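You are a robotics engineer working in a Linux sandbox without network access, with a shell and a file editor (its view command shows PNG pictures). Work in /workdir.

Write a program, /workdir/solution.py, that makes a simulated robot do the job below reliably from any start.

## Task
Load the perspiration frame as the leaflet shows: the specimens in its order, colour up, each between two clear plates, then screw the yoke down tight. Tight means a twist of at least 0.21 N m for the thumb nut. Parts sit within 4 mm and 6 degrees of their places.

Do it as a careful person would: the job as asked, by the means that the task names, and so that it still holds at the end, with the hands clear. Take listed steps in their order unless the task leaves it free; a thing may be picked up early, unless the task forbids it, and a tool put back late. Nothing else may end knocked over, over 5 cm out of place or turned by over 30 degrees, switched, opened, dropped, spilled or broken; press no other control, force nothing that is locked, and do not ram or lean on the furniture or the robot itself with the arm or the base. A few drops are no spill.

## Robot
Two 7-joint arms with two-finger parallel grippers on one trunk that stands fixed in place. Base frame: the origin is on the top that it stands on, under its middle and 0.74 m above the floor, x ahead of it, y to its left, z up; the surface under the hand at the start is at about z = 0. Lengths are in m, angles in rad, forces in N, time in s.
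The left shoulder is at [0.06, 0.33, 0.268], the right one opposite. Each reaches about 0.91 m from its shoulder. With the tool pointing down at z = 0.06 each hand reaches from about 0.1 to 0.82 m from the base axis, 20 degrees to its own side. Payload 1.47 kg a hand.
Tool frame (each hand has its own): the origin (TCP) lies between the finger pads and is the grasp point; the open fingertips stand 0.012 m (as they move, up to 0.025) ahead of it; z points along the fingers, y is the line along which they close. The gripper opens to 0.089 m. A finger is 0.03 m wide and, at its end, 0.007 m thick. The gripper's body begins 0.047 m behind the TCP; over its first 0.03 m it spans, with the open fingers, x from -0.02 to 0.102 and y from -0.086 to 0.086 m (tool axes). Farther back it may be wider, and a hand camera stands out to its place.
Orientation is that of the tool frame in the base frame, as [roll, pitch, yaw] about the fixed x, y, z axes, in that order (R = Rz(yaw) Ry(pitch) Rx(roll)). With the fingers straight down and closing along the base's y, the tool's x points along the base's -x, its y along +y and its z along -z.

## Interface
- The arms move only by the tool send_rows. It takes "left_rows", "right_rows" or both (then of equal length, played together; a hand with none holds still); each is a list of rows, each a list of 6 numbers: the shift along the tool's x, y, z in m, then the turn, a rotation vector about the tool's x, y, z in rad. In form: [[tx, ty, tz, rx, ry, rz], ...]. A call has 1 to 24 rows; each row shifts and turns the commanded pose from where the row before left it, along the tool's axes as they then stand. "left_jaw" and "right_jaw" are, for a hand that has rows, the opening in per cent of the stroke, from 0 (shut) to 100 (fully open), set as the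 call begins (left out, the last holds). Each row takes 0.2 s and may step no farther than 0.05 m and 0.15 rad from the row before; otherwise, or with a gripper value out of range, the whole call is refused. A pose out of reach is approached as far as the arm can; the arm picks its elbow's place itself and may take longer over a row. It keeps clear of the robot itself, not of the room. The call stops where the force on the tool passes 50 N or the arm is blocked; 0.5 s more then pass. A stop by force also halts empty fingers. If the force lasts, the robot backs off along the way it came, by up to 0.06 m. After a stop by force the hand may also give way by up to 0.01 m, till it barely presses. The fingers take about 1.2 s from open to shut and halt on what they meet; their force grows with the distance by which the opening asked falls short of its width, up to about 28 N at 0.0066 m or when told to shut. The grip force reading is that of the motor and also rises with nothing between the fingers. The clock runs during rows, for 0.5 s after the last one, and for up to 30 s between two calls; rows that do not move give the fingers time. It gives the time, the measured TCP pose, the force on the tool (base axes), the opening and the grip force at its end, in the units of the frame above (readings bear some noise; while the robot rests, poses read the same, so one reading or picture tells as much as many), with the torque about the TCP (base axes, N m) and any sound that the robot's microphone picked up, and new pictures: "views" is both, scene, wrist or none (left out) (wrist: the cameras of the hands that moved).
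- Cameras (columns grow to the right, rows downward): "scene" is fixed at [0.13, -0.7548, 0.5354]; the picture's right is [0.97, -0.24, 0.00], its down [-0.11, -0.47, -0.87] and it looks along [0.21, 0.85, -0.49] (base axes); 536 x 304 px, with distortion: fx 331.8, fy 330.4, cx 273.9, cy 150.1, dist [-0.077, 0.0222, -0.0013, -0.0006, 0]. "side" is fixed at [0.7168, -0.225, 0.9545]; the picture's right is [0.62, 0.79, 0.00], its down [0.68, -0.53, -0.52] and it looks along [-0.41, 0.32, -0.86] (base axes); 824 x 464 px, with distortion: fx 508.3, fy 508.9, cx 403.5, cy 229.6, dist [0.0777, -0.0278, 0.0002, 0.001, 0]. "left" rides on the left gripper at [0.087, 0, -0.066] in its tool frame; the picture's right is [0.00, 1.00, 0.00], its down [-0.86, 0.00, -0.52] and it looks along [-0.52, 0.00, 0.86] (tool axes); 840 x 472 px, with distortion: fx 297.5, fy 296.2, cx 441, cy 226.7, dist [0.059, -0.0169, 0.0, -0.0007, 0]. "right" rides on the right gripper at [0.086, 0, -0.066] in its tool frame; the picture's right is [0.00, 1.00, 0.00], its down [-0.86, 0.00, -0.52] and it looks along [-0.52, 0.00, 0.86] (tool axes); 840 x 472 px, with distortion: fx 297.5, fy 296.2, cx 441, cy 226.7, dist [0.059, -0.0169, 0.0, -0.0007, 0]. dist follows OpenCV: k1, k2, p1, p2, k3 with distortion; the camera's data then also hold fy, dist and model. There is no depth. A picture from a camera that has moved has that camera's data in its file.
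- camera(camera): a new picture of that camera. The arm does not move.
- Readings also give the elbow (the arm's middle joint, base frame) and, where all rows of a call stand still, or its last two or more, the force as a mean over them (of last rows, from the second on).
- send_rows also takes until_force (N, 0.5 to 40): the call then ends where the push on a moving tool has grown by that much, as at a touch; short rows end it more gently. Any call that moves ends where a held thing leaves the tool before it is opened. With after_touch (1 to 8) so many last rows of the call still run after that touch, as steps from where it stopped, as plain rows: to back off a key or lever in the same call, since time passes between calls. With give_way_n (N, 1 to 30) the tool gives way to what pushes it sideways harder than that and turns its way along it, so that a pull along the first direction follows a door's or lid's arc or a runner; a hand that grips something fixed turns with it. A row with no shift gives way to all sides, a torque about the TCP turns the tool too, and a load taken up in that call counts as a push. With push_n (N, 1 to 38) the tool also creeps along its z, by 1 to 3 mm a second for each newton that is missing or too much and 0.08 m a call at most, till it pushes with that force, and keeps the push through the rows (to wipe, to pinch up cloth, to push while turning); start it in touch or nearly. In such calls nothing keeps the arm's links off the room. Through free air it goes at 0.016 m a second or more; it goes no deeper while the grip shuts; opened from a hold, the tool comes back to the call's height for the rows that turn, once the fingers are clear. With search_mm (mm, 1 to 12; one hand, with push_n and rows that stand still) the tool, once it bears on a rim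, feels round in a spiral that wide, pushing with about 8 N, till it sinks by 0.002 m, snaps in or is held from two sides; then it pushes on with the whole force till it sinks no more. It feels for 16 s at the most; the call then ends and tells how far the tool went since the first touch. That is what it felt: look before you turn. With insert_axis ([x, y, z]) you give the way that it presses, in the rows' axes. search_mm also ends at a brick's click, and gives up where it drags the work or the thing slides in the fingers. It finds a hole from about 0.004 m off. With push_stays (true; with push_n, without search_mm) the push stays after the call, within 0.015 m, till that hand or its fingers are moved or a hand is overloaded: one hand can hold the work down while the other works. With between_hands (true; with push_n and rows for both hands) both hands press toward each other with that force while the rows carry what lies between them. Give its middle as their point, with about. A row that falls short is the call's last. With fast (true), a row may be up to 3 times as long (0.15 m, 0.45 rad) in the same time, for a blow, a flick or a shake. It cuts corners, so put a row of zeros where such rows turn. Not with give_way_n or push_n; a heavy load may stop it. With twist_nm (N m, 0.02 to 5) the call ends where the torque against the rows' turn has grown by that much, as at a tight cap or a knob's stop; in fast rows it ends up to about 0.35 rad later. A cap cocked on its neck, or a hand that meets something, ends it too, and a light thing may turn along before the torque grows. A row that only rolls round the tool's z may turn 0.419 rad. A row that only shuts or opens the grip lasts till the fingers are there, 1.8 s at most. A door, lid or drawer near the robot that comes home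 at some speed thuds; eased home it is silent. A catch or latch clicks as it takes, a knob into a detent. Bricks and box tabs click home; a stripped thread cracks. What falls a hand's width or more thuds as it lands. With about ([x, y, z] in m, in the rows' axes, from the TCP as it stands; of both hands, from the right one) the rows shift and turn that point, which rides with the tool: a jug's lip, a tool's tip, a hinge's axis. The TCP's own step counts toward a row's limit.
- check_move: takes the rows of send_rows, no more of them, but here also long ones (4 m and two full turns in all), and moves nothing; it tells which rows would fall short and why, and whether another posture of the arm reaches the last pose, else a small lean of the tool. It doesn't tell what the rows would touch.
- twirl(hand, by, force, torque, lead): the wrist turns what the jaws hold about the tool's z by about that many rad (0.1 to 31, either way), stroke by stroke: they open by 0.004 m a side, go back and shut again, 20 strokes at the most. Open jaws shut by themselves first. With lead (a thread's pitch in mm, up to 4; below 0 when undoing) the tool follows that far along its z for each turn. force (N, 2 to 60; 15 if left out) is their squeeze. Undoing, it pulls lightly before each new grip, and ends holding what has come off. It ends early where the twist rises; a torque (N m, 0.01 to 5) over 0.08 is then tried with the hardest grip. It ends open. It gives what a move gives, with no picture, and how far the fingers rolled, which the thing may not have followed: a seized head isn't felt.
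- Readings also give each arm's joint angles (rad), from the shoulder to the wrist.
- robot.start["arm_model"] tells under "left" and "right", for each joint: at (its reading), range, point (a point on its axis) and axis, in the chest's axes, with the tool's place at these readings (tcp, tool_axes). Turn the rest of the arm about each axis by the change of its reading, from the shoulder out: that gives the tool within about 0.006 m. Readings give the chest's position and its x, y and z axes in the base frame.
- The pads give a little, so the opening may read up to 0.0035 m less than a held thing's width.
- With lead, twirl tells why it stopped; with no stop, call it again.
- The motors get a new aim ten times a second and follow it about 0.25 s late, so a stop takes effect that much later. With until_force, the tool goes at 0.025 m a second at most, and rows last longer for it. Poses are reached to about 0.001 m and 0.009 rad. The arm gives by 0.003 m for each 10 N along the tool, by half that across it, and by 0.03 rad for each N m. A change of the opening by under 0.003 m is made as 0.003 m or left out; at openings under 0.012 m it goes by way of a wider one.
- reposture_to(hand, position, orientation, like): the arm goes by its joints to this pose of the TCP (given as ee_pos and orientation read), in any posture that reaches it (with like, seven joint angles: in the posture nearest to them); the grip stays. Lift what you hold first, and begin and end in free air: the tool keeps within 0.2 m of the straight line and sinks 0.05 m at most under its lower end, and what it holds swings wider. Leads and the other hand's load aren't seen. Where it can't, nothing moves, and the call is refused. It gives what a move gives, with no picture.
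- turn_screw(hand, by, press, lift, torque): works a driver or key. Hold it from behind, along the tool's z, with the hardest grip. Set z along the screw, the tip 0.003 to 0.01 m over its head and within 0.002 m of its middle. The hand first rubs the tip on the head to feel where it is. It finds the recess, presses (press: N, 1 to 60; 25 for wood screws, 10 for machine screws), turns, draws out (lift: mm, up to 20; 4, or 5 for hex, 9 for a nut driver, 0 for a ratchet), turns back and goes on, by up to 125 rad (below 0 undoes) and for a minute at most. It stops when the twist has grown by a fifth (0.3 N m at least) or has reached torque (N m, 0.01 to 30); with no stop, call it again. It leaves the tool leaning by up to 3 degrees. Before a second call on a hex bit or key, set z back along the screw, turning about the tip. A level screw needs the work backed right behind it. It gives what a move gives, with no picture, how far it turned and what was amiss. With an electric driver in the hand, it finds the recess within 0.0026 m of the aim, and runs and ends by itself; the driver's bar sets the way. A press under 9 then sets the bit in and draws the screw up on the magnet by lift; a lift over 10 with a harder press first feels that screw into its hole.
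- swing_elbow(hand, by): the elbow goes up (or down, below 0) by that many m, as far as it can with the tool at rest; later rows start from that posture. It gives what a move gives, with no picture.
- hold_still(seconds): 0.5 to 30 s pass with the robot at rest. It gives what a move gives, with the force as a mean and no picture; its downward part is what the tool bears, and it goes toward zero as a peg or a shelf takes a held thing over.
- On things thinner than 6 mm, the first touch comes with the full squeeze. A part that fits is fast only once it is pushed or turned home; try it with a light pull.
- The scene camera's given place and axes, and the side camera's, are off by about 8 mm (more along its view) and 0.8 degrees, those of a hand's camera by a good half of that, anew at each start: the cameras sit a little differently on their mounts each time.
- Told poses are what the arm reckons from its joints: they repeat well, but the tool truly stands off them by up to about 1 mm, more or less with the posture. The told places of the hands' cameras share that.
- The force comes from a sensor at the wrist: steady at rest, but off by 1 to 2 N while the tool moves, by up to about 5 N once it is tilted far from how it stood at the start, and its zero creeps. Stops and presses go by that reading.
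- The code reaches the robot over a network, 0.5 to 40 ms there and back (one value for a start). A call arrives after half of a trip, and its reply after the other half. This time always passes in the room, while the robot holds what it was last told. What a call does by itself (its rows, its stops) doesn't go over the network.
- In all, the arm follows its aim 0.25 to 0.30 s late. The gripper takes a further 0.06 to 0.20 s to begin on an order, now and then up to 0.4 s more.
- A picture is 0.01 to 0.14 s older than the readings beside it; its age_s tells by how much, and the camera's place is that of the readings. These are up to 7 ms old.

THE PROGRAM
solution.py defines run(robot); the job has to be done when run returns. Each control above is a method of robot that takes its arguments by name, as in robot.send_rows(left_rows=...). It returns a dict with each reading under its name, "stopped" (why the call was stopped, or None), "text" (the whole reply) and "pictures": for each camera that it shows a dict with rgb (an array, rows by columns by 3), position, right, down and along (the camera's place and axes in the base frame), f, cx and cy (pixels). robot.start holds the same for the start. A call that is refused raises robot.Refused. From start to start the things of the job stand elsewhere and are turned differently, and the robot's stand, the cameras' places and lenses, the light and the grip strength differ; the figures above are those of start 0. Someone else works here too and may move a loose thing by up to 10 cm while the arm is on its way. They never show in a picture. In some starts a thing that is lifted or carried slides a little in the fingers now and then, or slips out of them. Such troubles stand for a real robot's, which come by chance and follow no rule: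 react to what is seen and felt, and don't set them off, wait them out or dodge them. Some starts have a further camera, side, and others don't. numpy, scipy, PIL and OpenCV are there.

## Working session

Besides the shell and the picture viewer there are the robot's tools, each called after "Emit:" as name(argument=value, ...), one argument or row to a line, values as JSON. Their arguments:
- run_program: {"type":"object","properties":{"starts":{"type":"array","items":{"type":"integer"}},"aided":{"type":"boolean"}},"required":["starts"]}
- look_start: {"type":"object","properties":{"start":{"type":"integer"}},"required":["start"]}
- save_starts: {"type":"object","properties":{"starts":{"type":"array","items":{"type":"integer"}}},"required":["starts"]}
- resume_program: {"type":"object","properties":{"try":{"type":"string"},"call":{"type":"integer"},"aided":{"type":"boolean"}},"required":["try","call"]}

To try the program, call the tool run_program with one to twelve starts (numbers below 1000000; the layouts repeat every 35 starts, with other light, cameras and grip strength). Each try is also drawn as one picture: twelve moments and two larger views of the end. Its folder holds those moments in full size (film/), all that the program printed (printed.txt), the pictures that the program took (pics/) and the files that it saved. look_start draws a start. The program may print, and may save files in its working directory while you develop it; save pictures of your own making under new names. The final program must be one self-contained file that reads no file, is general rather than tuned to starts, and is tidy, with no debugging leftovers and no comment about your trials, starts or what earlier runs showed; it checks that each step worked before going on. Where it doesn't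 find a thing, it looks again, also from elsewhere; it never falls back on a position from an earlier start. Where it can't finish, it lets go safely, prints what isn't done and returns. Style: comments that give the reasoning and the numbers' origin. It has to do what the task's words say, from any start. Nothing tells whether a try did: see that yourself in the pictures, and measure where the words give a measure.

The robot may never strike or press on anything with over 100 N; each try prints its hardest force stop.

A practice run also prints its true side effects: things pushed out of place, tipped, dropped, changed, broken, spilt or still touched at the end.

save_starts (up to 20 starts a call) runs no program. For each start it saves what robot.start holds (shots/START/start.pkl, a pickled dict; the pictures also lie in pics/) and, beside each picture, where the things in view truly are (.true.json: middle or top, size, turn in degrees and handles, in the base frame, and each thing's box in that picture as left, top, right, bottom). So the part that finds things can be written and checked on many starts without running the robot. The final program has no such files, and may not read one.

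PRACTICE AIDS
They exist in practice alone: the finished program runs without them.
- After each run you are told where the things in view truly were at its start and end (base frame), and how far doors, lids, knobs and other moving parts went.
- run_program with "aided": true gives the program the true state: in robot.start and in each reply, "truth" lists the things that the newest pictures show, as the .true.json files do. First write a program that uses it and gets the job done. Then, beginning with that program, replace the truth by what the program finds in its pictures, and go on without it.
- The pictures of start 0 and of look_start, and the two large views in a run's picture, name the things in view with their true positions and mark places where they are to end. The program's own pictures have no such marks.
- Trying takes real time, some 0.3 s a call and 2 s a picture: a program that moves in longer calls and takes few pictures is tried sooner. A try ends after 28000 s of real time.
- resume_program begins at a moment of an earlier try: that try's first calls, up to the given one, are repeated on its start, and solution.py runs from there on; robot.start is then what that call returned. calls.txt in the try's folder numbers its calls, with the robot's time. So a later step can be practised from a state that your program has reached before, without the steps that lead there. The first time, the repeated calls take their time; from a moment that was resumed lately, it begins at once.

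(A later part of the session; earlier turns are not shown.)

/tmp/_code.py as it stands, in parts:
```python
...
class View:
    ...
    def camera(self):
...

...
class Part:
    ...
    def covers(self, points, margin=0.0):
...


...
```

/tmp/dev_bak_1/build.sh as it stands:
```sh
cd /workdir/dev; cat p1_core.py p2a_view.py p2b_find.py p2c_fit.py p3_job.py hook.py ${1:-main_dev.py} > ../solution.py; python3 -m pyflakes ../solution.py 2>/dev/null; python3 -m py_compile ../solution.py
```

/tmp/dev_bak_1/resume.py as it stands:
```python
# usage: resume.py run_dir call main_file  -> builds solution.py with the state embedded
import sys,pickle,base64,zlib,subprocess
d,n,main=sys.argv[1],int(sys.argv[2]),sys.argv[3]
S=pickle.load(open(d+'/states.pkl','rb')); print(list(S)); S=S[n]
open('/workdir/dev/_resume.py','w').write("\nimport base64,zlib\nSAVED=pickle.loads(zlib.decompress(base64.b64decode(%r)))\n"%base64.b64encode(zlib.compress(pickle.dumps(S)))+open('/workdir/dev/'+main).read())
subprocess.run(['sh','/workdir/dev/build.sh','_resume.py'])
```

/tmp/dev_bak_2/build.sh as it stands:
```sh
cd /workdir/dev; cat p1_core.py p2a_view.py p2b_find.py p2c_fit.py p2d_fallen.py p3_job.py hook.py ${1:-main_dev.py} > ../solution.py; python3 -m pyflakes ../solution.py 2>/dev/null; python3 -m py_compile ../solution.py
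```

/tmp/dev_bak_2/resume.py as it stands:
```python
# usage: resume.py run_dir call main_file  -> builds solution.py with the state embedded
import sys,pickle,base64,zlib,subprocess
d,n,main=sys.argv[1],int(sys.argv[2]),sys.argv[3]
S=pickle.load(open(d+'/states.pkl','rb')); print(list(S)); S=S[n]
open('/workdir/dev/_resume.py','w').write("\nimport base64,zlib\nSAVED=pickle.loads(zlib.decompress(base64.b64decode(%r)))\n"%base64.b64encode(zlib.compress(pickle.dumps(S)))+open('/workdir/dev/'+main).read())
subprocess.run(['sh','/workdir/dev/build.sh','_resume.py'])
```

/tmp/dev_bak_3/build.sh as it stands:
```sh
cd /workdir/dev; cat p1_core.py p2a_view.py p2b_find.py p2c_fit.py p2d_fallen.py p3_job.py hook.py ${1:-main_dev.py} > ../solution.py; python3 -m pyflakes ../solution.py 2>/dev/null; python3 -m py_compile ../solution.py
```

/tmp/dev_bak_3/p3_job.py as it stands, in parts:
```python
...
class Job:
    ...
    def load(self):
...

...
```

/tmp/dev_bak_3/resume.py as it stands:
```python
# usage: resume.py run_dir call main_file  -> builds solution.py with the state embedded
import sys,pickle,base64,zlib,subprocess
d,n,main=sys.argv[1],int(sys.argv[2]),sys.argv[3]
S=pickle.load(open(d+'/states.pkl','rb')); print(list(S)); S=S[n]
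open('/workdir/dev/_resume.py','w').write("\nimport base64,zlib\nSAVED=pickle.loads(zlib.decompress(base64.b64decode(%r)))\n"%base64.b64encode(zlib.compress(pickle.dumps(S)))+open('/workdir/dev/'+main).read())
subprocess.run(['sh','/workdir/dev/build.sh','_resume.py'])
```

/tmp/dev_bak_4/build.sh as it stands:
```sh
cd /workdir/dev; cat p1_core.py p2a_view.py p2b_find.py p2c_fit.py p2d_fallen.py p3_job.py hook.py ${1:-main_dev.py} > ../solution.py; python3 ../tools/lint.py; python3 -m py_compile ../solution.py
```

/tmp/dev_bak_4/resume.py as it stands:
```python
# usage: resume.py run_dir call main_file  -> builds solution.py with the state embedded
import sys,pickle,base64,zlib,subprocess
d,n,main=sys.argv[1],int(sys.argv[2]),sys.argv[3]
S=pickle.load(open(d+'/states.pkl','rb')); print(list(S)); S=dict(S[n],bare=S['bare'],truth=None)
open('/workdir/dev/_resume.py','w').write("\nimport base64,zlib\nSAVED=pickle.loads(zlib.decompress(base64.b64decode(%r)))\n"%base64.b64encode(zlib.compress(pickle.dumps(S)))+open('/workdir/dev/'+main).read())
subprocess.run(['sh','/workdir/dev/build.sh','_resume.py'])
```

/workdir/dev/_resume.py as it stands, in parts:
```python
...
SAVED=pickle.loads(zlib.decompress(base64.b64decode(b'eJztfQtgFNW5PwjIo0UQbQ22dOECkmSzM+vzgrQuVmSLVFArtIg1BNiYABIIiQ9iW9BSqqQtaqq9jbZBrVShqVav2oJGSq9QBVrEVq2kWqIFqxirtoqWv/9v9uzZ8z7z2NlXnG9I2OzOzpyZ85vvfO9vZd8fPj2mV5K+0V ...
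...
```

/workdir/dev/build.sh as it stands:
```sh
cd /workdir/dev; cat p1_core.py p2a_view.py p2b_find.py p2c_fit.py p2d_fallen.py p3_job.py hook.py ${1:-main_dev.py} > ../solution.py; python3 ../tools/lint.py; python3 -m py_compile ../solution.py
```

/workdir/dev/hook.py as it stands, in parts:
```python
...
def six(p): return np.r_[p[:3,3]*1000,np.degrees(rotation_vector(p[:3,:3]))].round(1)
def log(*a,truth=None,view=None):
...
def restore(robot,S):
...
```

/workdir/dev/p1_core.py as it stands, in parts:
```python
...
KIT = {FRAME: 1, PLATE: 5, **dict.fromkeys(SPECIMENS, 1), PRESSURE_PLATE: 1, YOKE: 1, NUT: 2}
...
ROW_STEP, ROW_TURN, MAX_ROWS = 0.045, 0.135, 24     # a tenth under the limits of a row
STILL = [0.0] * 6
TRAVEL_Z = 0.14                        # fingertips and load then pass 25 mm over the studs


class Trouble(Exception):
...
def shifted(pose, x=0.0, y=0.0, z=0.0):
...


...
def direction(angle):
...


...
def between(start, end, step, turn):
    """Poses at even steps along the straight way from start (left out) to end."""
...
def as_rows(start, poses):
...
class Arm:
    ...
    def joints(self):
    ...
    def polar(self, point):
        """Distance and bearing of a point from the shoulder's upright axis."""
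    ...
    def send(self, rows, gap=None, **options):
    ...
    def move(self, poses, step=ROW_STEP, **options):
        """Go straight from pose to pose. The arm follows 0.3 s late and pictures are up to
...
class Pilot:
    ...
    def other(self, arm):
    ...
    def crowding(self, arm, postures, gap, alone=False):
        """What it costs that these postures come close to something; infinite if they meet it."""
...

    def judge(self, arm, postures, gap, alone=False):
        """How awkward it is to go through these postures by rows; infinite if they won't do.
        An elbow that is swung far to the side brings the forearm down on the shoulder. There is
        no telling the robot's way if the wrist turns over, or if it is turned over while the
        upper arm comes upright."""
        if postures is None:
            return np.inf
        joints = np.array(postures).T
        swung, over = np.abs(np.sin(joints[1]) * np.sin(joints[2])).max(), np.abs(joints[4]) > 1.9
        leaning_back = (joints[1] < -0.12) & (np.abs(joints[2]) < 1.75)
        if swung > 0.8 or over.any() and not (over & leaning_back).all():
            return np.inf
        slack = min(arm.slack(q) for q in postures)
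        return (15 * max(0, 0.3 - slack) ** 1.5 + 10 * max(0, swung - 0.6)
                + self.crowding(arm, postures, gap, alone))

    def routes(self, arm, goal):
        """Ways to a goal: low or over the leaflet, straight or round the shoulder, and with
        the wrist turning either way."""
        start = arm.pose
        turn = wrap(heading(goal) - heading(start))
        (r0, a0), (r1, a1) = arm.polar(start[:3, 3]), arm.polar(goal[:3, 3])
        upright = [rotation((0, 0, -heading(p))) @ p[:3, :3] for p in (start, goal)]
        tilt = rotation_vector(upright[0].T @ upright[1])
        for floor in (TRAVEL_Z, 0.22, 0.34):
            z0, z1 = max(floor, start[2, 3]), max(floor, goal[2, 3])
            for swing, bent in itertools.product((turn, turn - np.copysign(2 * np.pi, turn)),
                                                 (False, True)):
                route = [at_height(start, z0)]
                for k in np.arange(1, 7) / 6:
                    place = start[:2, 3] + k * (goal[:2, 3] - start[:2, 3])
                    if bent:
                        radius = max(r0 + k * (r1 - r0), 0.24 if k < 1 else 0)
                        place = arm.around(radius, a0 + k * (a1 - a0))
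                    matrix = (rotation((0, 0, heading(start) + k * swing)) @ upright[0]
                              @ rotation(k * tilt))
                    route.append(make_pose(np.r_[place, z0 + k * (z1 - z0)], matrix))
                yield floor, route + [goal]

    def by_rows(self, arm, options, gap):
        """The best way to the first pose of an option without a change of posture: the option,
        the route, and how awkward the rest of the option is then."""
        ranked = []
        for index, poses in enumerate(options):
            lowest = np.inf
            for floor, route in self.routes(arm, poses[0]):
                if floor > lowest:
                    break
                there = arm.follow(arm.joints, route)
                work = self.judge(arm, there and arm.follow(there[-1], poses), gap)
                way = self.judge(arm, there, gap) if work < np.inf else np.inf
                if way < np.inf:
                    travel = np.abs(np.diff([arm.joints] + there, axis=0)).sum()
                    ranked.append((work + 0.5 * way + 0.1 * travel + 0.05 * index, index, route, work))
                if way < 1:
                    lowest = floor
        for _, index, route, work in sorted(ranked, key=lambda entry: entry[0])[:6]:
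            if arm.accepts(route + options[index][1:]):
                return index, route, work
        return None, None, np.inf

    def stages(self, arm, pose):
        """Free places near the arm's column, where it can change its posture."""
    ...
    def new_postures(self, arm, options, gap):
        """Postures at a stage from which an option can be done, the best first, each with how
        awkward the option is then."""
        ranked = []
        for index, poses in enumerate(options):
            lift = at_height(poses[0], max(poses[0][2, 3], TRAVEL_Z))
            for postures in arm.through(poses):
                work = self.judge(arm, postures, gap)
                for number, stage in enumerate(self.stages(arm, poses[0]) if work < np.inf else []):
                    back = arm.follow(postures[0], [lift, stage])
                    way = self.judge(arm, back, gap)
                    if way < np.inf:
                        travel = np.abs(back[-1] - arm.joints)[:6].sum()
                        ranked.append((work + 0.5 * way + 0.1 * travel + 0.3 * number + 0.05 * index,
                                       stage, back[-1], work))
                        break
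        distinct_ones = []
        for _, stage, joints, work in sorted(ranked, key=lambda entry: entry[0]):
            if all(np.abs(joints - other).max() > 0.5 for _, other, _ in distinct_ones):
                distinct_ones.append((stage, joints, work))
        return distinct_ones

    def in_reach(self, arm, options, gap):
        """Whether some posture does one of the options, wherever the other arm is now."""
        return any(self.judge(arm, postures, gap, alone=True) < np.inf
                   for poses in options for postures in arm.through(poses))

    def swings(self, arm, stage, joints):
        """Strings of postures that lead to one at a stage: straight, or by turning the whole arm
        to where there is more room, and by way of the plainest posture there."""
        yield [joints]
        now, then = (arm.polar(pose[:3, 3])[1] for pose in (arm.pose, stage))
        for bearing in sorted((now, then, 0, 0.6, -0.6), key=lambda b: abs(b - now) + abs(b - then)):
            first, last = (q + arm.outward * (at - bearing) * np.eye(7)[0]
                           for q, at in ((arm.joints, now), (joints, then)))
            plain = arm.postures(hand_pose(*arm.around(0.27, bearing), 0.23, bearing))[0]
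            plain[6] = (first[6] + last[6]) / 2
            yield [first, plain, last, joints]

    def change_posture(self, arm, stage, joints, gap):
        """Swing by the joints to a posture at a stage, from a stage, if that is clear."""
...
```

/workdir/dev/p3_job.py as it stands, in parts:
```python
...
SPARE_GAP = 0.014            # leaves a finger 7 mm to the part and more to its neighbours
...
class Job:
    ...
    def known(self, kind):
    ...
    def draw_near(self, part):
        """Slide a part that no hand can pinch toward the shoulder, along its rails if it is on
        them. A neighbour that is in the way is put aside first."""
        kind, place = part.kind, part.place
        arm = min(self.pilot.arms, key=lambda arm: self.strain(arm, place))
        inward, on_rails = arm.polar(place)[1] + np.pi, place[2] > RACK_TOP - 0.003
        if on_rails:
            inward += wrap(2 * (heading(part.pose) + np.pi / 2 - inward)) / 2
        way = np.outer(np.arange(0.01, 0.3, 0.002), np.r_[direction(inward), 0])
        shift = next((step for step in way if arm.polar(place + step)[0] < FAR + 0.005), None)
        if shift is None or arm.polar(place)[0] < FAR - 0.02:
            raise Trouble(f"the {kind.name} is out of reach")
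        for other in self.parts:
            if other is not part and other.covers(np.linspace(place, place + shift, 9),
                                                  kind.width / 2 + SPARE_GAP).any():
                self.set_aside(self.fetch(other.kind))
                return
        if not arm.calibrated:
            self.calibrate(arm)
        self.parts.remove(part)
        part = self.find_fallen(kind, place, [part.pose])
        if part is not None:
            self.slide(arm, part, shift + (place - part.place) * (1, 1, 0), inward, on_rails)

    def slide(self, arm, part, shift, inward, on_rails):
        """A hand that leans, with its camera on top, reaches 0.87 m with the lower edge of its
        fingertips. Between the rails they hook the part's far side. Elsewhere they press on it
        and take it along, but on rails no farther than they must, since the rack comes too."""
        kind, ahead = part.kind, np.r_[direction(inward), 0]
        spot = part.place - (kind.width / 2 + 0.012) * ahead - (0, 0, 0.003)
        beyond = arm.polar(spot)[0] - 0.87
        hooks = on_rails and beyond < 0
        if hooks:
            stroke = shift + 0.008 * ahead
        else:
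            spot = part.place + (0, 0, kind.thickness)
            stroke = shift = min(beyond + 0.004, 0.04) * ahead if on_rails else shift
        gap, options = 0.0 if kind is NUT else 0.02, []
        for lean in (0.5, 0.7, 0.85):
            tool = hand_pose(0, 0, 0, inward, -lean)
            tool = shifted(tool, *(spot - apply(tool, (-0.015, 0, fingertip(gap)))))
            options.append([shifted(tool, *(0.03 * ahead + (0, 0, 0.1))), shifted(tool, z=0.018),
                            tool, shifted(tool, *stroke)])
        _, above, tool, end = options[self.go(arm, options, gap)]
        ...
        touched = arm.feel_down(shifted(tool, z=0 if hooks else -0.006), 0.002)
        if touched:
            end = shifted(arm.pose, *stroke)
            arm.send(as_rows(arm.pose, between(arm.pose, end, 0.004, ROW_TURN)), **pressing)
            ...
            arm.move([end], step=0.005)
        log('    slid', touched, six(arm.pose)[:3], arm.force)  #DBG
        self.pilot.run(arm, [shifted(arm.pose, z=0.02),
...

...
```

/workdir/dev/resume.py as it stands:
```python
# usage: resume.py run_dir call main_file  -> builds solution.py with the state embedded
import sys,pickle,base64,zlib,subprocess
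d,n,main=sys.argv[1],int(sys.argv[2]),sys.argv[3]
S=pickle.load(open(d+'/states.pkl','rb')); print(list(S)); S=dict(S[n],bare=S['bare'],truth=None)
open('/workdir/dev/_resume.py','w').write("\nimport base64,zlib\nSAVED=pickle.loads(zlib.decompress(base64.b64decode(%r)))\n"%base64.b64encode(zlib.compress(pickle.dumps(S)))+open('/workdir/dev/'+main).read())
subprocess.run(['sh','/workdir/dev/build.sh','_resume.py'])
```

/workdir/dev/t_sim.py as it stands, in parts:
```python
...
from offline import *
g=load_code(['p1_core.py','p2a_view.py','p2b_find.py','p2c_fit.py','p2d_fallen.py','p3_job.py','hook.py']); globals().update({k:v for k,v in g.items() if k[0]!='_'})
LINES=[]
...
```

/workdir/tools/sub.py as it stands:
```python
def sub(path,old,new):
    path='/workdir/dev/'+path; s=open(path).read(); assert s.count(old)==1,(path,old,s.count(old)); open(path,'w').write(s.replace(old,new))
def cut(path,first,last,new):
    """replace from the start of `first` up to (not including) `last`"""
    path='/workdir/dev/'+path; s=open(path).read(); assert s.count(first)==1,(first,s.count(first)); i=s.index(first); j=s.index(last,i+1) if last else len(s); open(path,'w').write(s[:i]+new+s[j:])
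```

```bash
cd /workdir; PYTHONPATH=tools python3 - <<'E'
from sub import *
f='p1_core.py'
sub(f,'''        leaning_back = (joints[1] < -0.12) & (np.abs(joints[2]) < 1.75)
        if swung > 0.8 or over.any() and not (over & leaning_back).all():
            return np.inf
''','''        if (swung > 0.8 or np.abs(joints[2]).max() > 1.8
                or over.any() and not (over & (joints[1] < -0.12)).all()):
            return np.inf
''')
sub(f,'''            yield [first, plain, last, joints]
''','''            yield [first, plain, last, joints]
        yield [np.r_[q[:3], 1.9, q[4:]] for q in (arm.joints, joints)] + [joints]
''')
sub(f,'''        """Strings of postures that lead to one at a stage: straight, or by turning the whole arm
        to where there is more room, and by way of the plainest posture there."""''','''        """Strings of postures that lead to one at a stage: straight; by turning the whole arm
        to where there is more room, and by way of the plainest posture there; or high up."""''')
E
sh dev/build.sh; (OMP_NUM_THREADS=1 timeout 570 python3 dev/t_sim.py 15 21 26 24 2 3 19 0 1 2>&1 | tail -30 > /tmp/a.txt &  OMP_NUM_THREADS=1 timeout 570 python3 dev/t_sim.py 28 29 32 20 34 12 27 14 2>&1 | tail -30 > /tmp/b.txt; wait); cat /tmp/a.txt /tmp/b.txt | cut -c1-220
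```

```text
15 DONE repost 12 flipped 9 arms rrlllrllllrrr slack 0.17 swung 0.44 own -0.017 room 0.058 36s []
21 DONE repost 14 flipped 7 arms lrlrlrlrllrrr slack 0.16 swung 0.50 own 0.018 room 0.030 55s []
26 DONE repost 15 flipped 9 arms lrlrlrlrllrrr slack 0.16 swung 0.53 own -0.014 room 0.063 81s []
24 DONE repost 13 flipped 7 arms lrlrlrlrrllrr slack 0.14 swung 0.64 own 0.006 room 0.048 55s []
2 DONE repost 5 flipped 4 arms llllrrlllllll slack 0.17 swung 0.66 own 0.003 room 0.035 38s []
3 DONE repost 19 flipped 15 arms rrrrrrrrrrrrr slack 0.16 swung 0.60 own 0.017 room 0.075 73s []
19 DONE repost 12 flipped 11 arms lllllllllllll slack 0.15 swung 0.66 own 0.019 room 0.043 56s []
0 DONE repost 3 flipped 1 arms llllrrrllllll slack 0.30 swung 0.51 own 0.019 room 0.030 30s []
1 FAIL the right hand falls short repost 7 flipped 1 arms lllrrrrl slack 0.42 swung 0.66 own -0.028 room 0.109 34s [' the right hand falls short', ' the right hand falls short', ' the right hand falls short', ' the right
28 DONE repost 12 flipped 5 arms rrlrlrlrllrrr slack 0.15 swung 0.38 own 0.010 room 0.051 55s []
29 DONE repost 19 flipped 8 arms lrlrlrlrllrrr slack 0.14 swung 0.63 own -0.001 room 0.052 83s []
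32 DONE repost 16 flipped 9 arms lrlrlrlrrlrrr slack 0.18 swung 0.62 own 0.015 room 0.036 68s []
20 DONE repost 5 flipped 1 arms lrrrrrrrrrrrr slack 0.16 swung 0.41 own 0.044 room 0.065 33s []
34 DONE repost 5 flipped 2 arms lrrrrrrrrrrrr slack 0.19 swung 0.42 own 0.025 room 0.068 28s []
12 DONE repost 7 flipped 4 arms llllrrlllllll slack 0.20 swung 0.60 own 0.000 room 0.021 47s []
27 DONE repost 5 flipped 2 arms llllrrlllllll slack 0.23 swung 0.56 own 0.015 room 0.039 30s []
14 DONE repost 7 flipped 2 arms llllrrlllllll slack 0.32 swung 0.66 own 0.025 room 0.041 44s []
```

```bash
cd /workdir; awk '$1>=152 && $1<=162' runs/026_start4/trace.txt | cut -c1-190; python3 - <<'E'
import pickle
for d in ('026_start4','026_start10'):
    L=pickle.load(open(f'/workdir/runs/{d}/log.pkl','rb')); last={}
    for l in L:
        for t in l['truth'] or []:
            if t['name'] in('plate rest',) and t['centre'][0]>.6 or t['name']=='webbing specimen':
                key=(t['name'],tuple(t['centre']),t['yaw'])
                if key not in last: last[key]=1; print(d,l['n'],l['tag'],t['name'],t['centre'],t['yaw'],t['tilt'],t.get('size') if len(last)<6 else '')
E
```

```text
153 send r 16 {} t340.0 [ 247.3 -135.   231. ] [0.  0.3 0. ] gap 88.8 [ 2.67  1.29 -2.3   2.56  0.8   1.69  2.58] 
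154 repo r 0 {} t343.8 [ 318.  -249.4  230. ] [-0.4  0.3 -0.1] gap 88.8 [ 0.27 -0.72  0.03  2.65  0.02  1.22 -0.05] 
156 send r 16 {'right_jaw': 22.497187851518557} t348.9 [812.1 -98.2 138. ] [-0.5  0.9  0. ] gap 20.4 [ 0.27  0.83  0.04  1.4  -0.    0.21 -0.04] 
157 send r 4 {} t350.3 [840.5 -86.8  55.8] [-0.2  0.9  0.2] gap 20.4 [ 0.28  1.11  0.03  1.15 -0.01  0.18 -0.03] 
158 send r 12 {'until_force': 3.5} t353.2 [840.7 -86.5  37.9] [-0.6  1.1 -0.1] gap 20.4 [ 0.28  1.15  0.04  1.11 -0.01  0.18 -0.04] 
159 send r 22 {} t358.2 [ 753.3 -117.7   41.1] [0.8 1.4 4.3] gap 20.4 [ 0.26  0.85  0.04  1.72 -0.01 -0.12 -0.04] 
160 send r 5 {} t359.8 [ 724.4 -128.1  138.3] [-0.5  1.   0.1] gap 20.4 [ 0.24  0.55  0.06  1.9  -0.01 -0.   -0.04] 
162 send r 22 {'right_jaw': 60.742407199100114} t367.7 [ 733.1 -126.6  140.7] [-0.1  0.2  0.2] gap 54.5 [ 0.46  1.03 -0.41  0.78  0.37  1.38  1.42] 
026_start4 0  webbing specimen [0.818, -0.094, 0.013] 108.0 0 [0.1, 0.04, 0.002]
026_start4 0  webbing specimen [0.679, -0.138, 0.013] 108.0 0 [0.1, 0.04, 0.002]
026_start4 0  webbing specimen [0.887, -0.071, 0.013] 108.0 0 [0.1, 0.04, 0.002]
026_start4 0  webbing specimen [0.748, -0.116, 0.013] 108.0 0 [0.1, 0.04, 0.002]
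026_start4 31 calibrate plate rest [0.783, -0.105, 0.006] 18.0 0 [0.29, 0.078, 0.012]
026_start4 119 size_up webbing specimen [0.814, -0.096, 0.013] 108.0 0 
026_start4 119 size_up webbing specimen [0.675, -0.14, 0.013] 108.0 0 
026_start4 119 size_up webbing specimen [0.884, -0.073, 0.013] 108.0 0 
026_start4 119 size_up webbing specimen [0.734, -0.123, 0.013] 109.0 0 
026_start4 119 size_up plate rest [0.78, -0.107, 0.006] 18.0 0 
026_start4 135 views_of webbing specimen [0.694, -0.292, 0.001] 109.0 0 
026_start4 163 size_up webbing specimen [0.735, -0.125, 0.013] 110.0 0 
026_start4 163 size_up webbing specimen [0.621, -0.158, 0.013] 107.0 0 
026_start4 163 size_up webbing specimen [0.829, -0.093, 0.013] 108.0 0 
026_start4 163 size_up plate rest [0.726, -0.125, 0.006] 18.0 0 
026_start4 172 over_frame webbing specimen [0.523, -0.108, 0.101] 104.0 0 
026_start4 192 lay webbing specimen [0.524, -0.111, 0.02] 103.0 0 
026_start4 238 lay webbing specimen [0.524, -0.111, 0.02] 104.0 0 
026_start4 259 over_frame webbing specimen [0.525, -0.111, 0.104] 104.0 1 
026_start4 277 lay webbing specimen [0.524, -0.11, 0.028] 103.0 0 
026_start10 0  webbing specimen [0.761, -0.065, 0.013] 90.0 0 [0.1, 0.04, 0.002]
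026_start10 0  webbing specimen [0.615, -0.065, 0.013] 90.0 0 [0.1, 0.04, 0.002]
026_start10 0  webbing specimen [0.834, -0.065, 0.013] 90.0 0 [0.1, 0.04, 0.002]
026_start10 0  webbing specimen [0.688, -0.065, 0.013] 90.0 0 [0.1, 0.04, 0.002]
026_start10 24 read_leaflet plate rest [0.725, -0.065, 0.006] 0.0 0 [0.29, 0.078, 0.012]
026_start10 132 views_of webbing specimen [0.502, -0.028, 0.001] 90.0 0 
026_start10 163 size_up webbing specimen [0.714, -0.067, 0.013] 90.0 0 
026_start10 163 size_up webbing specimen [0.585, -0.066, 0.013] 90.0 0 
026_start10 163 size_up webbing specimen [0.803, -0.066, 0.013] 90.0 0 
026_start10 163 size_up plate rest [0.695, -0.066, 0.006] 0.0 0 
026_start10 172 over_frame webbing specimen [0.458, -0.152, 0.103] 173.0 1 
026_start10 192 lay webbing specimen [0.458, -0.153, 0.02] 173.0 0 
026_start10 236 lay webbing specimen [0.459, -0.153, 0.02] 173.0 0 
026_start10 257 over_frame webbing specimen [0.459, -0.153, 0.103] 173.0 0 
026_start10 276 lay webbing specimen [0.459, -0.153, 0.028] 173.0 0 
026_start10 322 lay webbing specimen [0.459, -0.154, 0.02] 173.0 0 
```

```bash
cd /workdir; OMP_NUM_THREADS=1 timeout 570 python3 dev/t_sim.py 1 -v 2>&1 | cut -c1-130 | grep -v lowered | sed -n '8,40p'; cat > dev/r8.py <<'E'

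def run(robot):
    spy,job=restore(robot,SAVED)
    arm=job.pilot.arms[1]
    def tr():
        robot_truth=spy.camera(camera='side' if 'side' in SAVED['start']['pictures'] else 'scene')['truth']
        return [(t['name'][:5],t['centre'][:2]) for t in robot_truth if t['name'] in('plate rest','webbing specimen') and t['centre'][0]>.68 and abs(t['centre'][1])<.2]
    ahead=np.array([-81.33,-30.47,0]); ahead/=np.linalg.norm(ahead)
    p=arm.pose; print(tr())
    for k in range(5):
        poses=[]
        for j in range(3):
            p=shifted(p,*(0.006*ahead)); poses+=[p,p,shifted(p,*(-0.003*ahead)),shifted(p,*(-0.003*ahead))]
        arm.move(poses+[p]); print(six(arm.pose)[:3],arm.force,tr())
E
python3 dev/resume.py runs/026_start4 151 r8.py
```

```text
[74] LAY clear plate
[84] LAY green specimen
[94] LAY clear plate
[104] LAY blue specimen
[117] LAY clear plate
[121]   IK right 26 [ 0.2  -0.75 -1.05  2.28 -0.65  1.35 -1.78] [ 1.09  1.14  0.76  0.68 -0.68  1.48  1.59] [-1.54 -1.14  2.34  0.
[126]   reposture right [ 0.4  -0.91  0.62  2.62  0.49  1.36  2.33] inf 0.0
[127]   NOTE the right hand falls short
[128]   reposture right [ 0.68 -0.8   0.42  2.63  0.31  1.27  0.95] inf 0.0
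[129]   NOTE the right hand falls short
[130]   reposture right [ 0.68 -0.8   0.42  2.63  0.31  1.27  0.95] inf 0.0
[131]   NOTE the right hand falls short
[132]   reposture right [ 0.68 -0.8   0.42  2.63  0.31  1.27  0.95] inf 0.0
[133]   NOTE the right hand falls short
[134]   reposture right [ 0.68 -0.8   0.42  2.63  0.31  1.27  0.95] inf 0.0
[135]   NOTE the right hand falls short
grip l r 0.42 [ 0.24  0.23 -0.38  2.43  0.17  0.5  -0.41] 0.73 0.08 0.207 0.138
grip l r 0.36 [ 0.98  0.06  0.23  2.64 -0.03  0.44 -0.39] 0.51 0.01 0.077 0.140
grip l r 0.62 [ 1.04  0.74  0.12  1.56 -0.1   0.85  0.81] 1.32 0.08 0.120 0.140
grip l r 0.36 [ 0.91  0.03  0.3   2.64 -0.02  0.47 -0.4 ] 0.52 0.01 0.083 0.147
grip l r 0.40 [ 0.28  0.18 -0.21  2.49  0.08  0.48 -0.13] 0.67 0.04 0.191 0.109
grip l r 0.36 [ 0.9   0.03  0.31  2.64 -0.02  0.47 -0.4 ] 0.52 0.01 0.078 0.147
grip r r 0.21 [ 1.63 -0.39 -1.55  2.72  2.36 -0.57  1.16] 0.44 0.38 0.039 0.140
grip r r 0.35 [ 1.19 -0.04 -0.    2.69  0.    0.49 -0.33] 0.47 0.00 0.087 0.154
grip r r 0.53 [ 1.26  0.48  0.02  2.   -0.02  0.66 -1.8 ] 1.16 0.01 0.069 0.138
grip r r 0.35 [ 1.23 -0.04 -0.03  2.69 -0.    0.49 -0.32] 0.47 0.00 0.078 0.154
grip r r 0.33 [ 0.69 -0.02 -0.16  2.74 -0.01  0.42  0.91] 0.42 0.00 0.121 0.135
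grip r r 0.35 [ 1.24 -0.06 -0.05  2.69 -0.01  0.51 -0.32] 0.47 0.00 0.088 0.162
grip r r 0.62 [ 1.35  0.73 -0.05  1.57  0.04  0.84  1.34] 1.33 0.03 0.026 0.138
grip r r 0.35 [ 1.2  -0.06 -0.01  2.69 -0.    0.51 -0.33] 0.47 0.00 0.079 0.162
grip l r 0.67 [ 1.31  0.93 -0.15  1.21  0.14  1.   -2.38] 0.67 0.12 0.060 0.140
grip l r 0.36 [ 1.63 -0.04 -0.42  2.63 -0.03  0.55 -0.39] 0.53 0.02 0.086 0.169
grip r r 0.71 [-1.48 -1.24  2.37  0.85  0.76  1.27  1.13] 0.69 0.66 -0.028 0.138
[28, 'bare', 83, 109, 142, 151, 193, 239, 278, 324]
```

Emit:
resume_program(
  try="026_start4",
  call=158,
  aided=true,
)

```text
start 4: the program ran to its end; ended at 371 s after 11 calls; force stops 0; side effects: none; picture: runs/029_start4/film.png
truly, at the start (base frame, m): frame base middle [0.525, -0.111, 0.045], turned 104.0 degrees; acrylic plate middle [0.372, -0.099, 0.015], turned 109.0 degrees; webbing specimen middle [0.818, -0.094, 0.013], turned 108.0 degrees; acrylic plate middle [0.287, -0.128, 0.015], turned 109.0 degrees; webbing specimen middle [0.679, -0.138, 0.013], turned 108.0 degrees; acrylic plate middle [0.201, -0.157, 0.015], turned 109.0 degrees; webbing specimen middle [0.887, -0.071, 0.013], turned 108.0 degrees; acrylic plate middle [0.263, 0.129, 0.015], turned 90.0 degrees; webbing specimen middle [0.748, -0.116, 0.013], turned 108.0 degrees; acrylic plate middle [0.173, 0.13, 0.015], turned 90.0 degrees; pressure plate middle [0.353, 0.129, 0.023], turned 90.0 degrees; yoke bar middle [0.542, 0.041, 0.004], turned -163.0 degrees; thumb nut middle [0.723, 0.037, 0.008], turned -1.0 degrees; thumb nut middle [0.637, 0.123, 0.008], turned 28.0 degrees; plate rest middle [0.263, 0.129, 0.006], turned 0.0 degrees; plate rest middle [0.287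, -0.128, 0.006], turned 19.0 degrees
truly, at the end (base frame, m): frame base middle [0.525, -0.111, 0.045], turned 104.0 degrees; acrylic plate middle [0.372, -0.099, 0.015], turned 109.0 degrees; webbing specimen middle [0.738, -0.124, 0.013], turned 109.0 degrees; acrylic plate middle [0.525, -0.11, 0.017], turned 103.0 degrees; webbing specimen middle [0.663, -0.145, 0.013], turned 108.0 degrees; acrylic plate middle [0.201, -0.157, 0.015], turned 109.0 degrees; webbing specimen middle [0.872, -0.078, 0.013], turned 108.0 degrees; acrylic plate middle [0.263, 0.129, 0.015], turned 90.0 degrees; webbing specimen middle [0.694, -0.292, 0.001], turned 109.0 degrees; acrylic plate middle [0.173, 0.13, 0.015], turned 90.0 degrees; pressure plate middle [0.353, 0.129, 0.023], turned 90.0 degrees; yoke bar middle [0.542, 0.041, 0.004], turned -163.0 degrees; thumb nut middle [0.723, 0.037, 0.008], turned -1.0 degrees; thumb nut middle [0.637, 0.123, 0.008], turned 28.0 degrees; plate rest middle [0.768, -0.111, 0.006], turned 18.0 degrees; leaflet middle [0.64, 0.272, 0.133], turned 2.0 degrees
[('webbi', [0.814, -0.096]), ('webbi', [0.884, -0.073]), ('plate', [0.78, -0.107])]
[823.8 -92.5  37.5] [-0.2  0.9  0.2] [('webbi', [0.805, -0.1]), ('webbi', [0.883, -0.073]), ('plate', [0.78, -0.107])]
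[807.7 -98.8  38.2] [0.1 1.1 1.3] [('webbi', [0.789, -0.106]), ('webbi', [0.882, -0.074]), ('plate', [0.778, -0.108])]
[ 790.5 -105.    37.7] [-0.3  1.2  0.2] [('webbi', [0.772, -0.112]), ('webbi', [0.875, -0.077]), ('plate', [0.771, -0.11])]
[ 772.8 -111.4   37.6] [0.  0.8 0.9] [('webbi', [0.754, -0.118]), ('webbi', [0.873, -0.077]), ('plate', [0.769, -0.111])]
[ 757.  -117.2   37.6] [-0.2  0.8  0.1] [('webbi', [0.738, -0.124]), ('webbi', [0.872, -0.078]), ('plate', [0.768, -0.111])]
```

```bash
cd /workdir; cat > dev/r8.py <<'E'

def run(robot):
    spy,job=restore(robot,SAVED)
    arm=job.pilot.arms[1]
    def tr():
        robot_truth=spy.camera(camera='side' if 'side' in SAVED['start']['pictures'] else 'scene')['truth']
        return [t['centre'][:2] for t in robot_truth if t['name'] in('plate rest','webbing specimen') and t['centre'][0]>.68 and abs(t['centre'][1])<.2]
    ahead=np.array([-81.33,-30.47,0]); ahead/=np.linalg.norm(ahead)
    p=arm.pose; print(tr())
    for k in range(3):
        poses=[]
        for j in range(6):
            p=shifted(p,*(0.005*ahead)); b=shifted(p,*(-0.003*ahead)); poses+=[shifted(p,z=.0012),shifted(p,z=.0012),b,b]
        arm.move(poses+[p]); print(six(arm.pose)[:3],arm.force,tr())
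E
python3 dev/resume.py runs/026_start4 151 r8.py
```

```text
[28, 'bare', 83, 109, 142, 151, 193, 239, 278, 324]
```

Emit:
resume_program(
  try="026_start4",
  call=158,
  aided=true,
)

```text
start 4: the program ran to its end; ended at 373 s after 10 calls; force stops 0; side effects: pf red is still touched; picture: runs/030_start4/film.png
truly, at the start (base frame, m): frame base middle [0.525, -0.111, 0.045], turned 104.0 degrees; acrylic plate middle [0.372, -0.099, 0.015], turned 109.0 degrees; webbing specimen middle [0.818, -0.094, 0.013], turned 108.0 degrees; acrylic plate middle [0.287, -0.128, 0.015], turned 109.0 degrees; webbing specimen middle [0.679, -0.138, 0.013], turned 108.0 degrees; acrylic plate middle [0.201, -0.157, 0.015], turned 109.0 degrees; webbing specimen middle [0.887, -0.071, 0.013], turned 108.0 degrees; acrylic plate middle [0.263, 0.129, 0.015], turned 90.0 degrees; webbing specimen middle [0.748, -0.116, 0.013], turned 108.0 degrees; acrylic plate middle [0.173, 0.13, 0.015], turned 90.0 degrees; pressure plate middle [0.353, 0.129, 0.023], turned 90.0 degrees; yoke bar middle [0.542, 0.041, 0.004], turned -163.0 degrees; thumb nut middle [0.723, 0.037, 0.008], turned -1.0 degrees; thumb nut middle [0.637, 0.123, 0.008], turned 28.0 degrees; plate rest middle [0.263, 0.129, 0.006], turned 0.0 degrees; plate rest middle [0.287, -0.128, 0.006], turned 19.0 degrees
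truly, at the end (base frame, m): frame base middle [0.525, -0.111, 0.045], turned 104.0 degrees; acrylic plate middle [0.372, -0.099, 0.015], turned 109.0 degrees; webbing specimen middle [0.736, -0.124, 0.013], turned 109.0 degrees; acrylic plate middle [0.525, -0.11, 0.017], turned 103.0 degrees; webbing specimen middle [0.672, -0.142, 0.013], turned 108.0 degrees; acrylic plate middle [0.201, -0.157, 0.015], turned 109.0 degrees; webbing specimen middle [0.88, -0.074, 0.013], turned 108.0 degrees; acrylic plate middle [0.263, 0.129, 0.015], turned 90.0 degrees; webbing specimen middle [0.694, -0.292, 0.001], turned 109.0 degrees; acrylic plate middle [0.173, 0.13, 0.015], turned 90.0 degrees; pressure plate middle [0.353, 0.129, 0.023], turned 90.0 degrees; yoke bar middle [0.542, 0.041, 0.004], turned -163.0 degrees; thumb nut middle [0.723, 0.037, 0.008], turned -1.0 degrees; thumb nut middle [0.637, 0.123, 0.008], turned 28.0 degrees; plate rest middle [0.777, -0.108, 0.006], turned 18.0 degrees; leaflet middle [0.64, 0.272, 0.133], turned 2.0 degrees
[[0.814, -0.096], [0.884, -0.073], [0.78, -0.107]]
[813.  -96.6  38. ] [-0.3  1.1  1.3] [[0.794, -0.103], [0.883, -0.073], [0.779, -0.107]]
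[ 784.  -107.3   38. ] [-0.2  1.2  0.9] [[0.765, -0.114], [0.882, -0.074], [0.778, -0.107]]
[ 756.2 -117.6   36.9] [0.  1.  1.1] [[0.736, -0.124], [0.88, -0.074], [0.777, -0.108]]
```

```bash
cd /workdir; PYTHONPATH=tools python3 - <<'E'
from sub import *
f='p1_core.py'
cut(f,'    def judge(self, arm','    def routes(','''    def judge(self, arm, postures, gap, alone=False):
        """How awkward it is to go through these postures by rows; infinite if they won't do.
        An elbow that is swung far to the side brings the forearm down on the shoulder. And there
        is no telling the robot's way where the wrist turns over, or where the upper arm comes
        upright with the elbow swung or the wrist turned over."""
        if postures is None:
            return np.inf
        _, lean, spin, _, roll, _, _ = np.array(postures).T
        swung, over = np.abs(np.sin(lean) * np.sin(spin)).max(), np.abs(roll) > 1.9
        risky = (swung > 0.8 or np.abs(spin).max() > 1.8 or (np.abs(np.diff(spin)) > 0.4).any()
                 or over.any() and not (over & (lean < -0.12)).all())
        slack = min(arm.slack(q) for q in postures)
        return (RISKY * risky + 15 * max(0, 0.3 - slack) ** 1.5 + 10 * max(0, swung - 0.6)
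                + self.crowding(arm, postures, gap, alone))

''')
sub(f,'''TRAVEL_Z = 0.14                        # fingertips and load then pass 25 mm over the studs
''','''TRAVEL_Z = 0.14                        # fingertips and load then pass 25 mm over the studs
RISKY = 50                             # the cost of a way that is only a last resort
''')
sub(f,'''                    ranked.append((work + 0.5 * way + 0.1 * travel + 0.05 * index, index, route, work))
''','''                    ranked.append((work + 0.5 * way + 0.1 * travel + 0.05 * index, index, route,
                                   work + RISKY * (way >= RISKY)))
''')
sub(f,'''self.stages(arm, poses[0]) if work < np.inf else []):''','''self.stages(arm, poses[0]) if work < RISKY else []):''')
sub(f,'''                    way = self.judge(arm, back, gap)
                    if way < np.inf:''','''                    way = self.judge(arm, back, gap)
                    if way < RISKY:''')
sub(f,'alone=True) < np.inf','alone=True) < RISKY')
f='p3_job.py'
sub(f,'''        for other in self.parts:
            if other is not part and other.covers(np.linspace(place, place + shift, 9),
                                                  kind.width / 2 + SPARE_GAP).any():
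''','''        for other in (other for its in KIT if its is not kind for other in self.known(its)):
            if other.covers(np.linspace(place, place + shift, 9), kind.width / 2 + SPARE_GAP).any():
''')
cut(f,'    def slide(self','        gap, options = 0.0','''    def slide(self, arm, part, shift, inward, on_rails):
        """A hand that leans, with its camera on top, reaches 0.87 m with the lower edge of its
        fingertips. Between the rails they hook the part's far side. Elsewhere they press on it
        and take it along, but on rails no farther than they must, since the rack comes too."""
        kind, ahead = part.kind, np.r_[direction(inward), 0]
        spot = part.place - (kind.width / 2 + 0.012) * ahead - (0, 0, 0.003)
        beyond = arm.polar(spot)[0] - 0.87
        hooks = on_rails and beyond < 0
        if hooks:
            stroke = shift + 0.008 * ahead
        else:
            spot = part.place + (0, 0, kind.thickness)
            stroke = shift = min(beyond + 0.004, 0.04) * ahead if on_rails else shift
''')
cut(f,'''        if touched:
            end = shifted(arm.pose, *stroke)''',"        log('    slid'",'''        way = between(arm.pose, shifted(arm.pose, *stroke), 0.005, ROW_TURN)
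        if hooks:
            # Leaning fingers would wedge the part down on the rails and drag the rack along, so
            # they rise a little in each short push, and back off after it.
            for pose in way:
                push, back = shifted(pose, z=0.0012), shifted(pose, *(-0.003 * ahead))
                arm.move([push, push, back], until_force=8)
        elif touched:
            arm.send(as_rows(arm.pose, way), **pressing)
''')
E
sh dev/build.sh; sed -n '/def slide/,/def measure_load/p' dev/p3_job.py; (OMP_NUM_THREADS=1 timeout 570 python3 dev/t_sim.py 1 5 6 7 8 9 11 13 16 17 4 2>&1 | tail -30 > /tmp/a.txt &  OMP_NUM_THREADS=1 timeout 570 python3 dev/t_sim.py 18 23 30 31 33 26 29 22 2>&1 | tail -30 > /tmp/b.txt; wait); cat /tmp/a.txt /tmp/b.txt | cut -c1-220
```

```text
    def slide(self, arm, part, shift, inward, on_rails):
        """A hand that leans, with its camera on top, reaches 0.87 m with the lower edge of its
        fingertips. Between the rails they hook the part's far side. Elsewhere they press on it
        and take it along, but on rails no farther than they must, since the rack comes too."""
        kind, ahead = part.kind, np.r_[direction(inward), 0]
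        spot = part.place - (kind.width / 2 + 0.012) * ahead - (0, 0, 0.003)
        beyond = arm.polar(spot)[0] - 0.87
        hooks = on_rails and beyond < 0
        if hooks:
            stroke = shift + 0.008 * ahead
        else:
            spot = part.place + (0, 0, kind.thickness)
            stroke = shift = min(beyond + 0.004, 0.04) * ahead if on_rails else shift
        gap, options = 0.0 if kind is NUT else 0.02, []
        for lean in (0.5, 0.7, 0.85):
            tool = hand_pose(0, 0, 0, inward, -lean)
            tool = shifted(tool, *(spot - apply(tool, (-0.015, 0, fingertip(gap)))))
            options.append([shifted(tool, *(0.03 * ahead + (0, 0, 0.1))), shifted(tool, z=0.018),
                            tool, shifted(tool, *stroke)])
        _, above, tool, end = options[self.go(arm, options, gap)]
        log('  NOTE slide', kind.name, hooks, shift * 1000, six(tool), arm.joints, truth=(kind, part.pose))  #DBG
        self.pilot.run(arm, [above])
        # Leaning, the sensor reads up to 5 N off; what it reads in free air is added.
        pressing = {"push_n": float(np.clip(4 + arm.force[2], 1, 12)),
                    "insert_axis": (-tool[2, :3]).tolist()}
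        touched = arm.feel_down(shifted(tool, z=0 if hooks else -0.006), 0.002)
        way = between(arm.pose, shifted(arm.pose, *stroke), 0.005, ROW_TURN)
        if hooks:
            # Leaning fingers would wedge the part down on the rails and drag the rack along, so
            # they rise a little in each short push, and back off after it.
            for pose in way:
                push, back = shifted(pose, z=0.0012), shifted(pose, *(-0.003 * ahead))
                arm.move([push, push, back], until_force=8)
        elif touched:
            arm.send(as_rows(arm.pose, way), **pressing)
        log('    slid', touched, six(arm.pose)[:3], arm.force)  #DBG
        self.pilot.run(arm, [shifted(arm.pose, z=0.02),
                             shifted(arm.pose, *(0.03 * ahead + (0, 0, 0.1)))])
        carried = [other for other in self.parts if on_rails and not hooks and other.place[2] > 0.009
                   and np.linalg.norm(np.cross(other.place - part.place, ahead)) < 0.02]
        for moved in set(carried + [part]):
            moved.pose, moved.fallen = shifted(moved.pose, *shift), False

    # ---- setting down

    def measure_load(self, view):
1 DONE repost 3 flipped 1 arms lllrrrrlrrrrr slack 0.37 swung 0.69 own -0.028 room 0.038 36s []
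5 DONE repost 4 flipped 1 arms llllrrrllllll slack 0.18 swung 0.45 own -0.002 room 0.046 36s [' no swing [-1.71  0.81  2.68  2.63 -0.34  1.28  1.']
6 DONE repost 6 flipped 4 arms lllllllllllll slack 0.18 swung 0.63 own 0.008 room 0.036 28s []
7 DONE repost 4 flipped 2 arms llllrrrrllrrr slack 0.14 swung 0.62 own 0.013 room 0.047 28s []
8 DONE repost 3 flipped 1 arms lllllllllllll slack 0.17 swung 0.64 own 0.046 room 0.032 26s []
9 DONE repost 2 flipped 0 arms lllllllllllll slack 0.19 swung 0.62 own 0.043 room 0.033 31s []
11 DONE repost 8 flipped 4 arms llllrrlllllll slack 0.18 swung 0.61 own -0.012 room 0.068 52s []
13 DONE repost 9 flipped 4 arms llllllrrlllrl slack 0.16 swung 0.51 own 0.006 room 0.057 47s []
16 DONE repost 8 flipped 4 arms lllllllllllll slack 0.15 swung 0.60 own 0.010 room 0.064 38s []
17 DONE repost 5 flipped 2 arms lllllllllllll slack 0.16 swung 0.51 own 0.039 room 0.039 39s []
4 DONE repost 0 flipped 0 arms rrrrrrrrlllll slack 0.28 swung 0.66 own 0.066 room 0.015 80s [' far red specimen 0.72', ' far yellow specimen 0.87', ' far blue specimen 0.79', ' far thumb nut 0.72']
18 DONE repost 3 flipped 1 arms lllllllllllll slack 0.14 swung 0.57 own 0.037 room 0.033 30s []
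23 DONE repost 4 flipped 2 arms lllrrlrllllll slack 0.34 swung 0.68 own 0.012 room 0.036 37s []
30 DONE repost 4 flipped 2 arms llllrrlrllllr slack 0.18 swung 0.42 own 0.013 room 0.067 33s []
31 DONE repost 1 flipped 0 arms llllllllrllll slack 0.17 swung 0.62 own 0.031 room 0.041 30s []
33 DONE repost 2 flipped 1 arms llllllllrlrrr slack 0.27 swung 0.62 own 0.011 room 0.033 31s []
26 DONE repost 15 flipped 9 arms lrlrlrlrllrrr slack 0.16 swung 0.53 own -0.014 room 0.063 75s []
29 DONE repost 19 flipped 8 arms lrlrlrlrllrrr slack 0.14 swung 0.63 own -0.001 room 0.052 91s []
22 DONE repost 0 flipped 0 arms lrrrlllrrrrrl slack 0.16 swung 0.58 own 0.018 room 0.027 71s [' far clear plate 0.73', ' far clear plate 0.77']
```

```bash
cd /workdir; sh dev/build.sh; wc -l dev/p*.py solution.py; ls runs | tail -5
```

```text
   638 dev/p1_core.py
    71 dev/p2a_view.py
   257 dev/p2b_find.py
   158 dev/p2c_fit.py
   113 dev/p2d_fallen.py
   850 dev/p3_job.py
  2168 solution.py
  4255 total
026_start4
027_start21
028_start15
029_start4
030_start4
```

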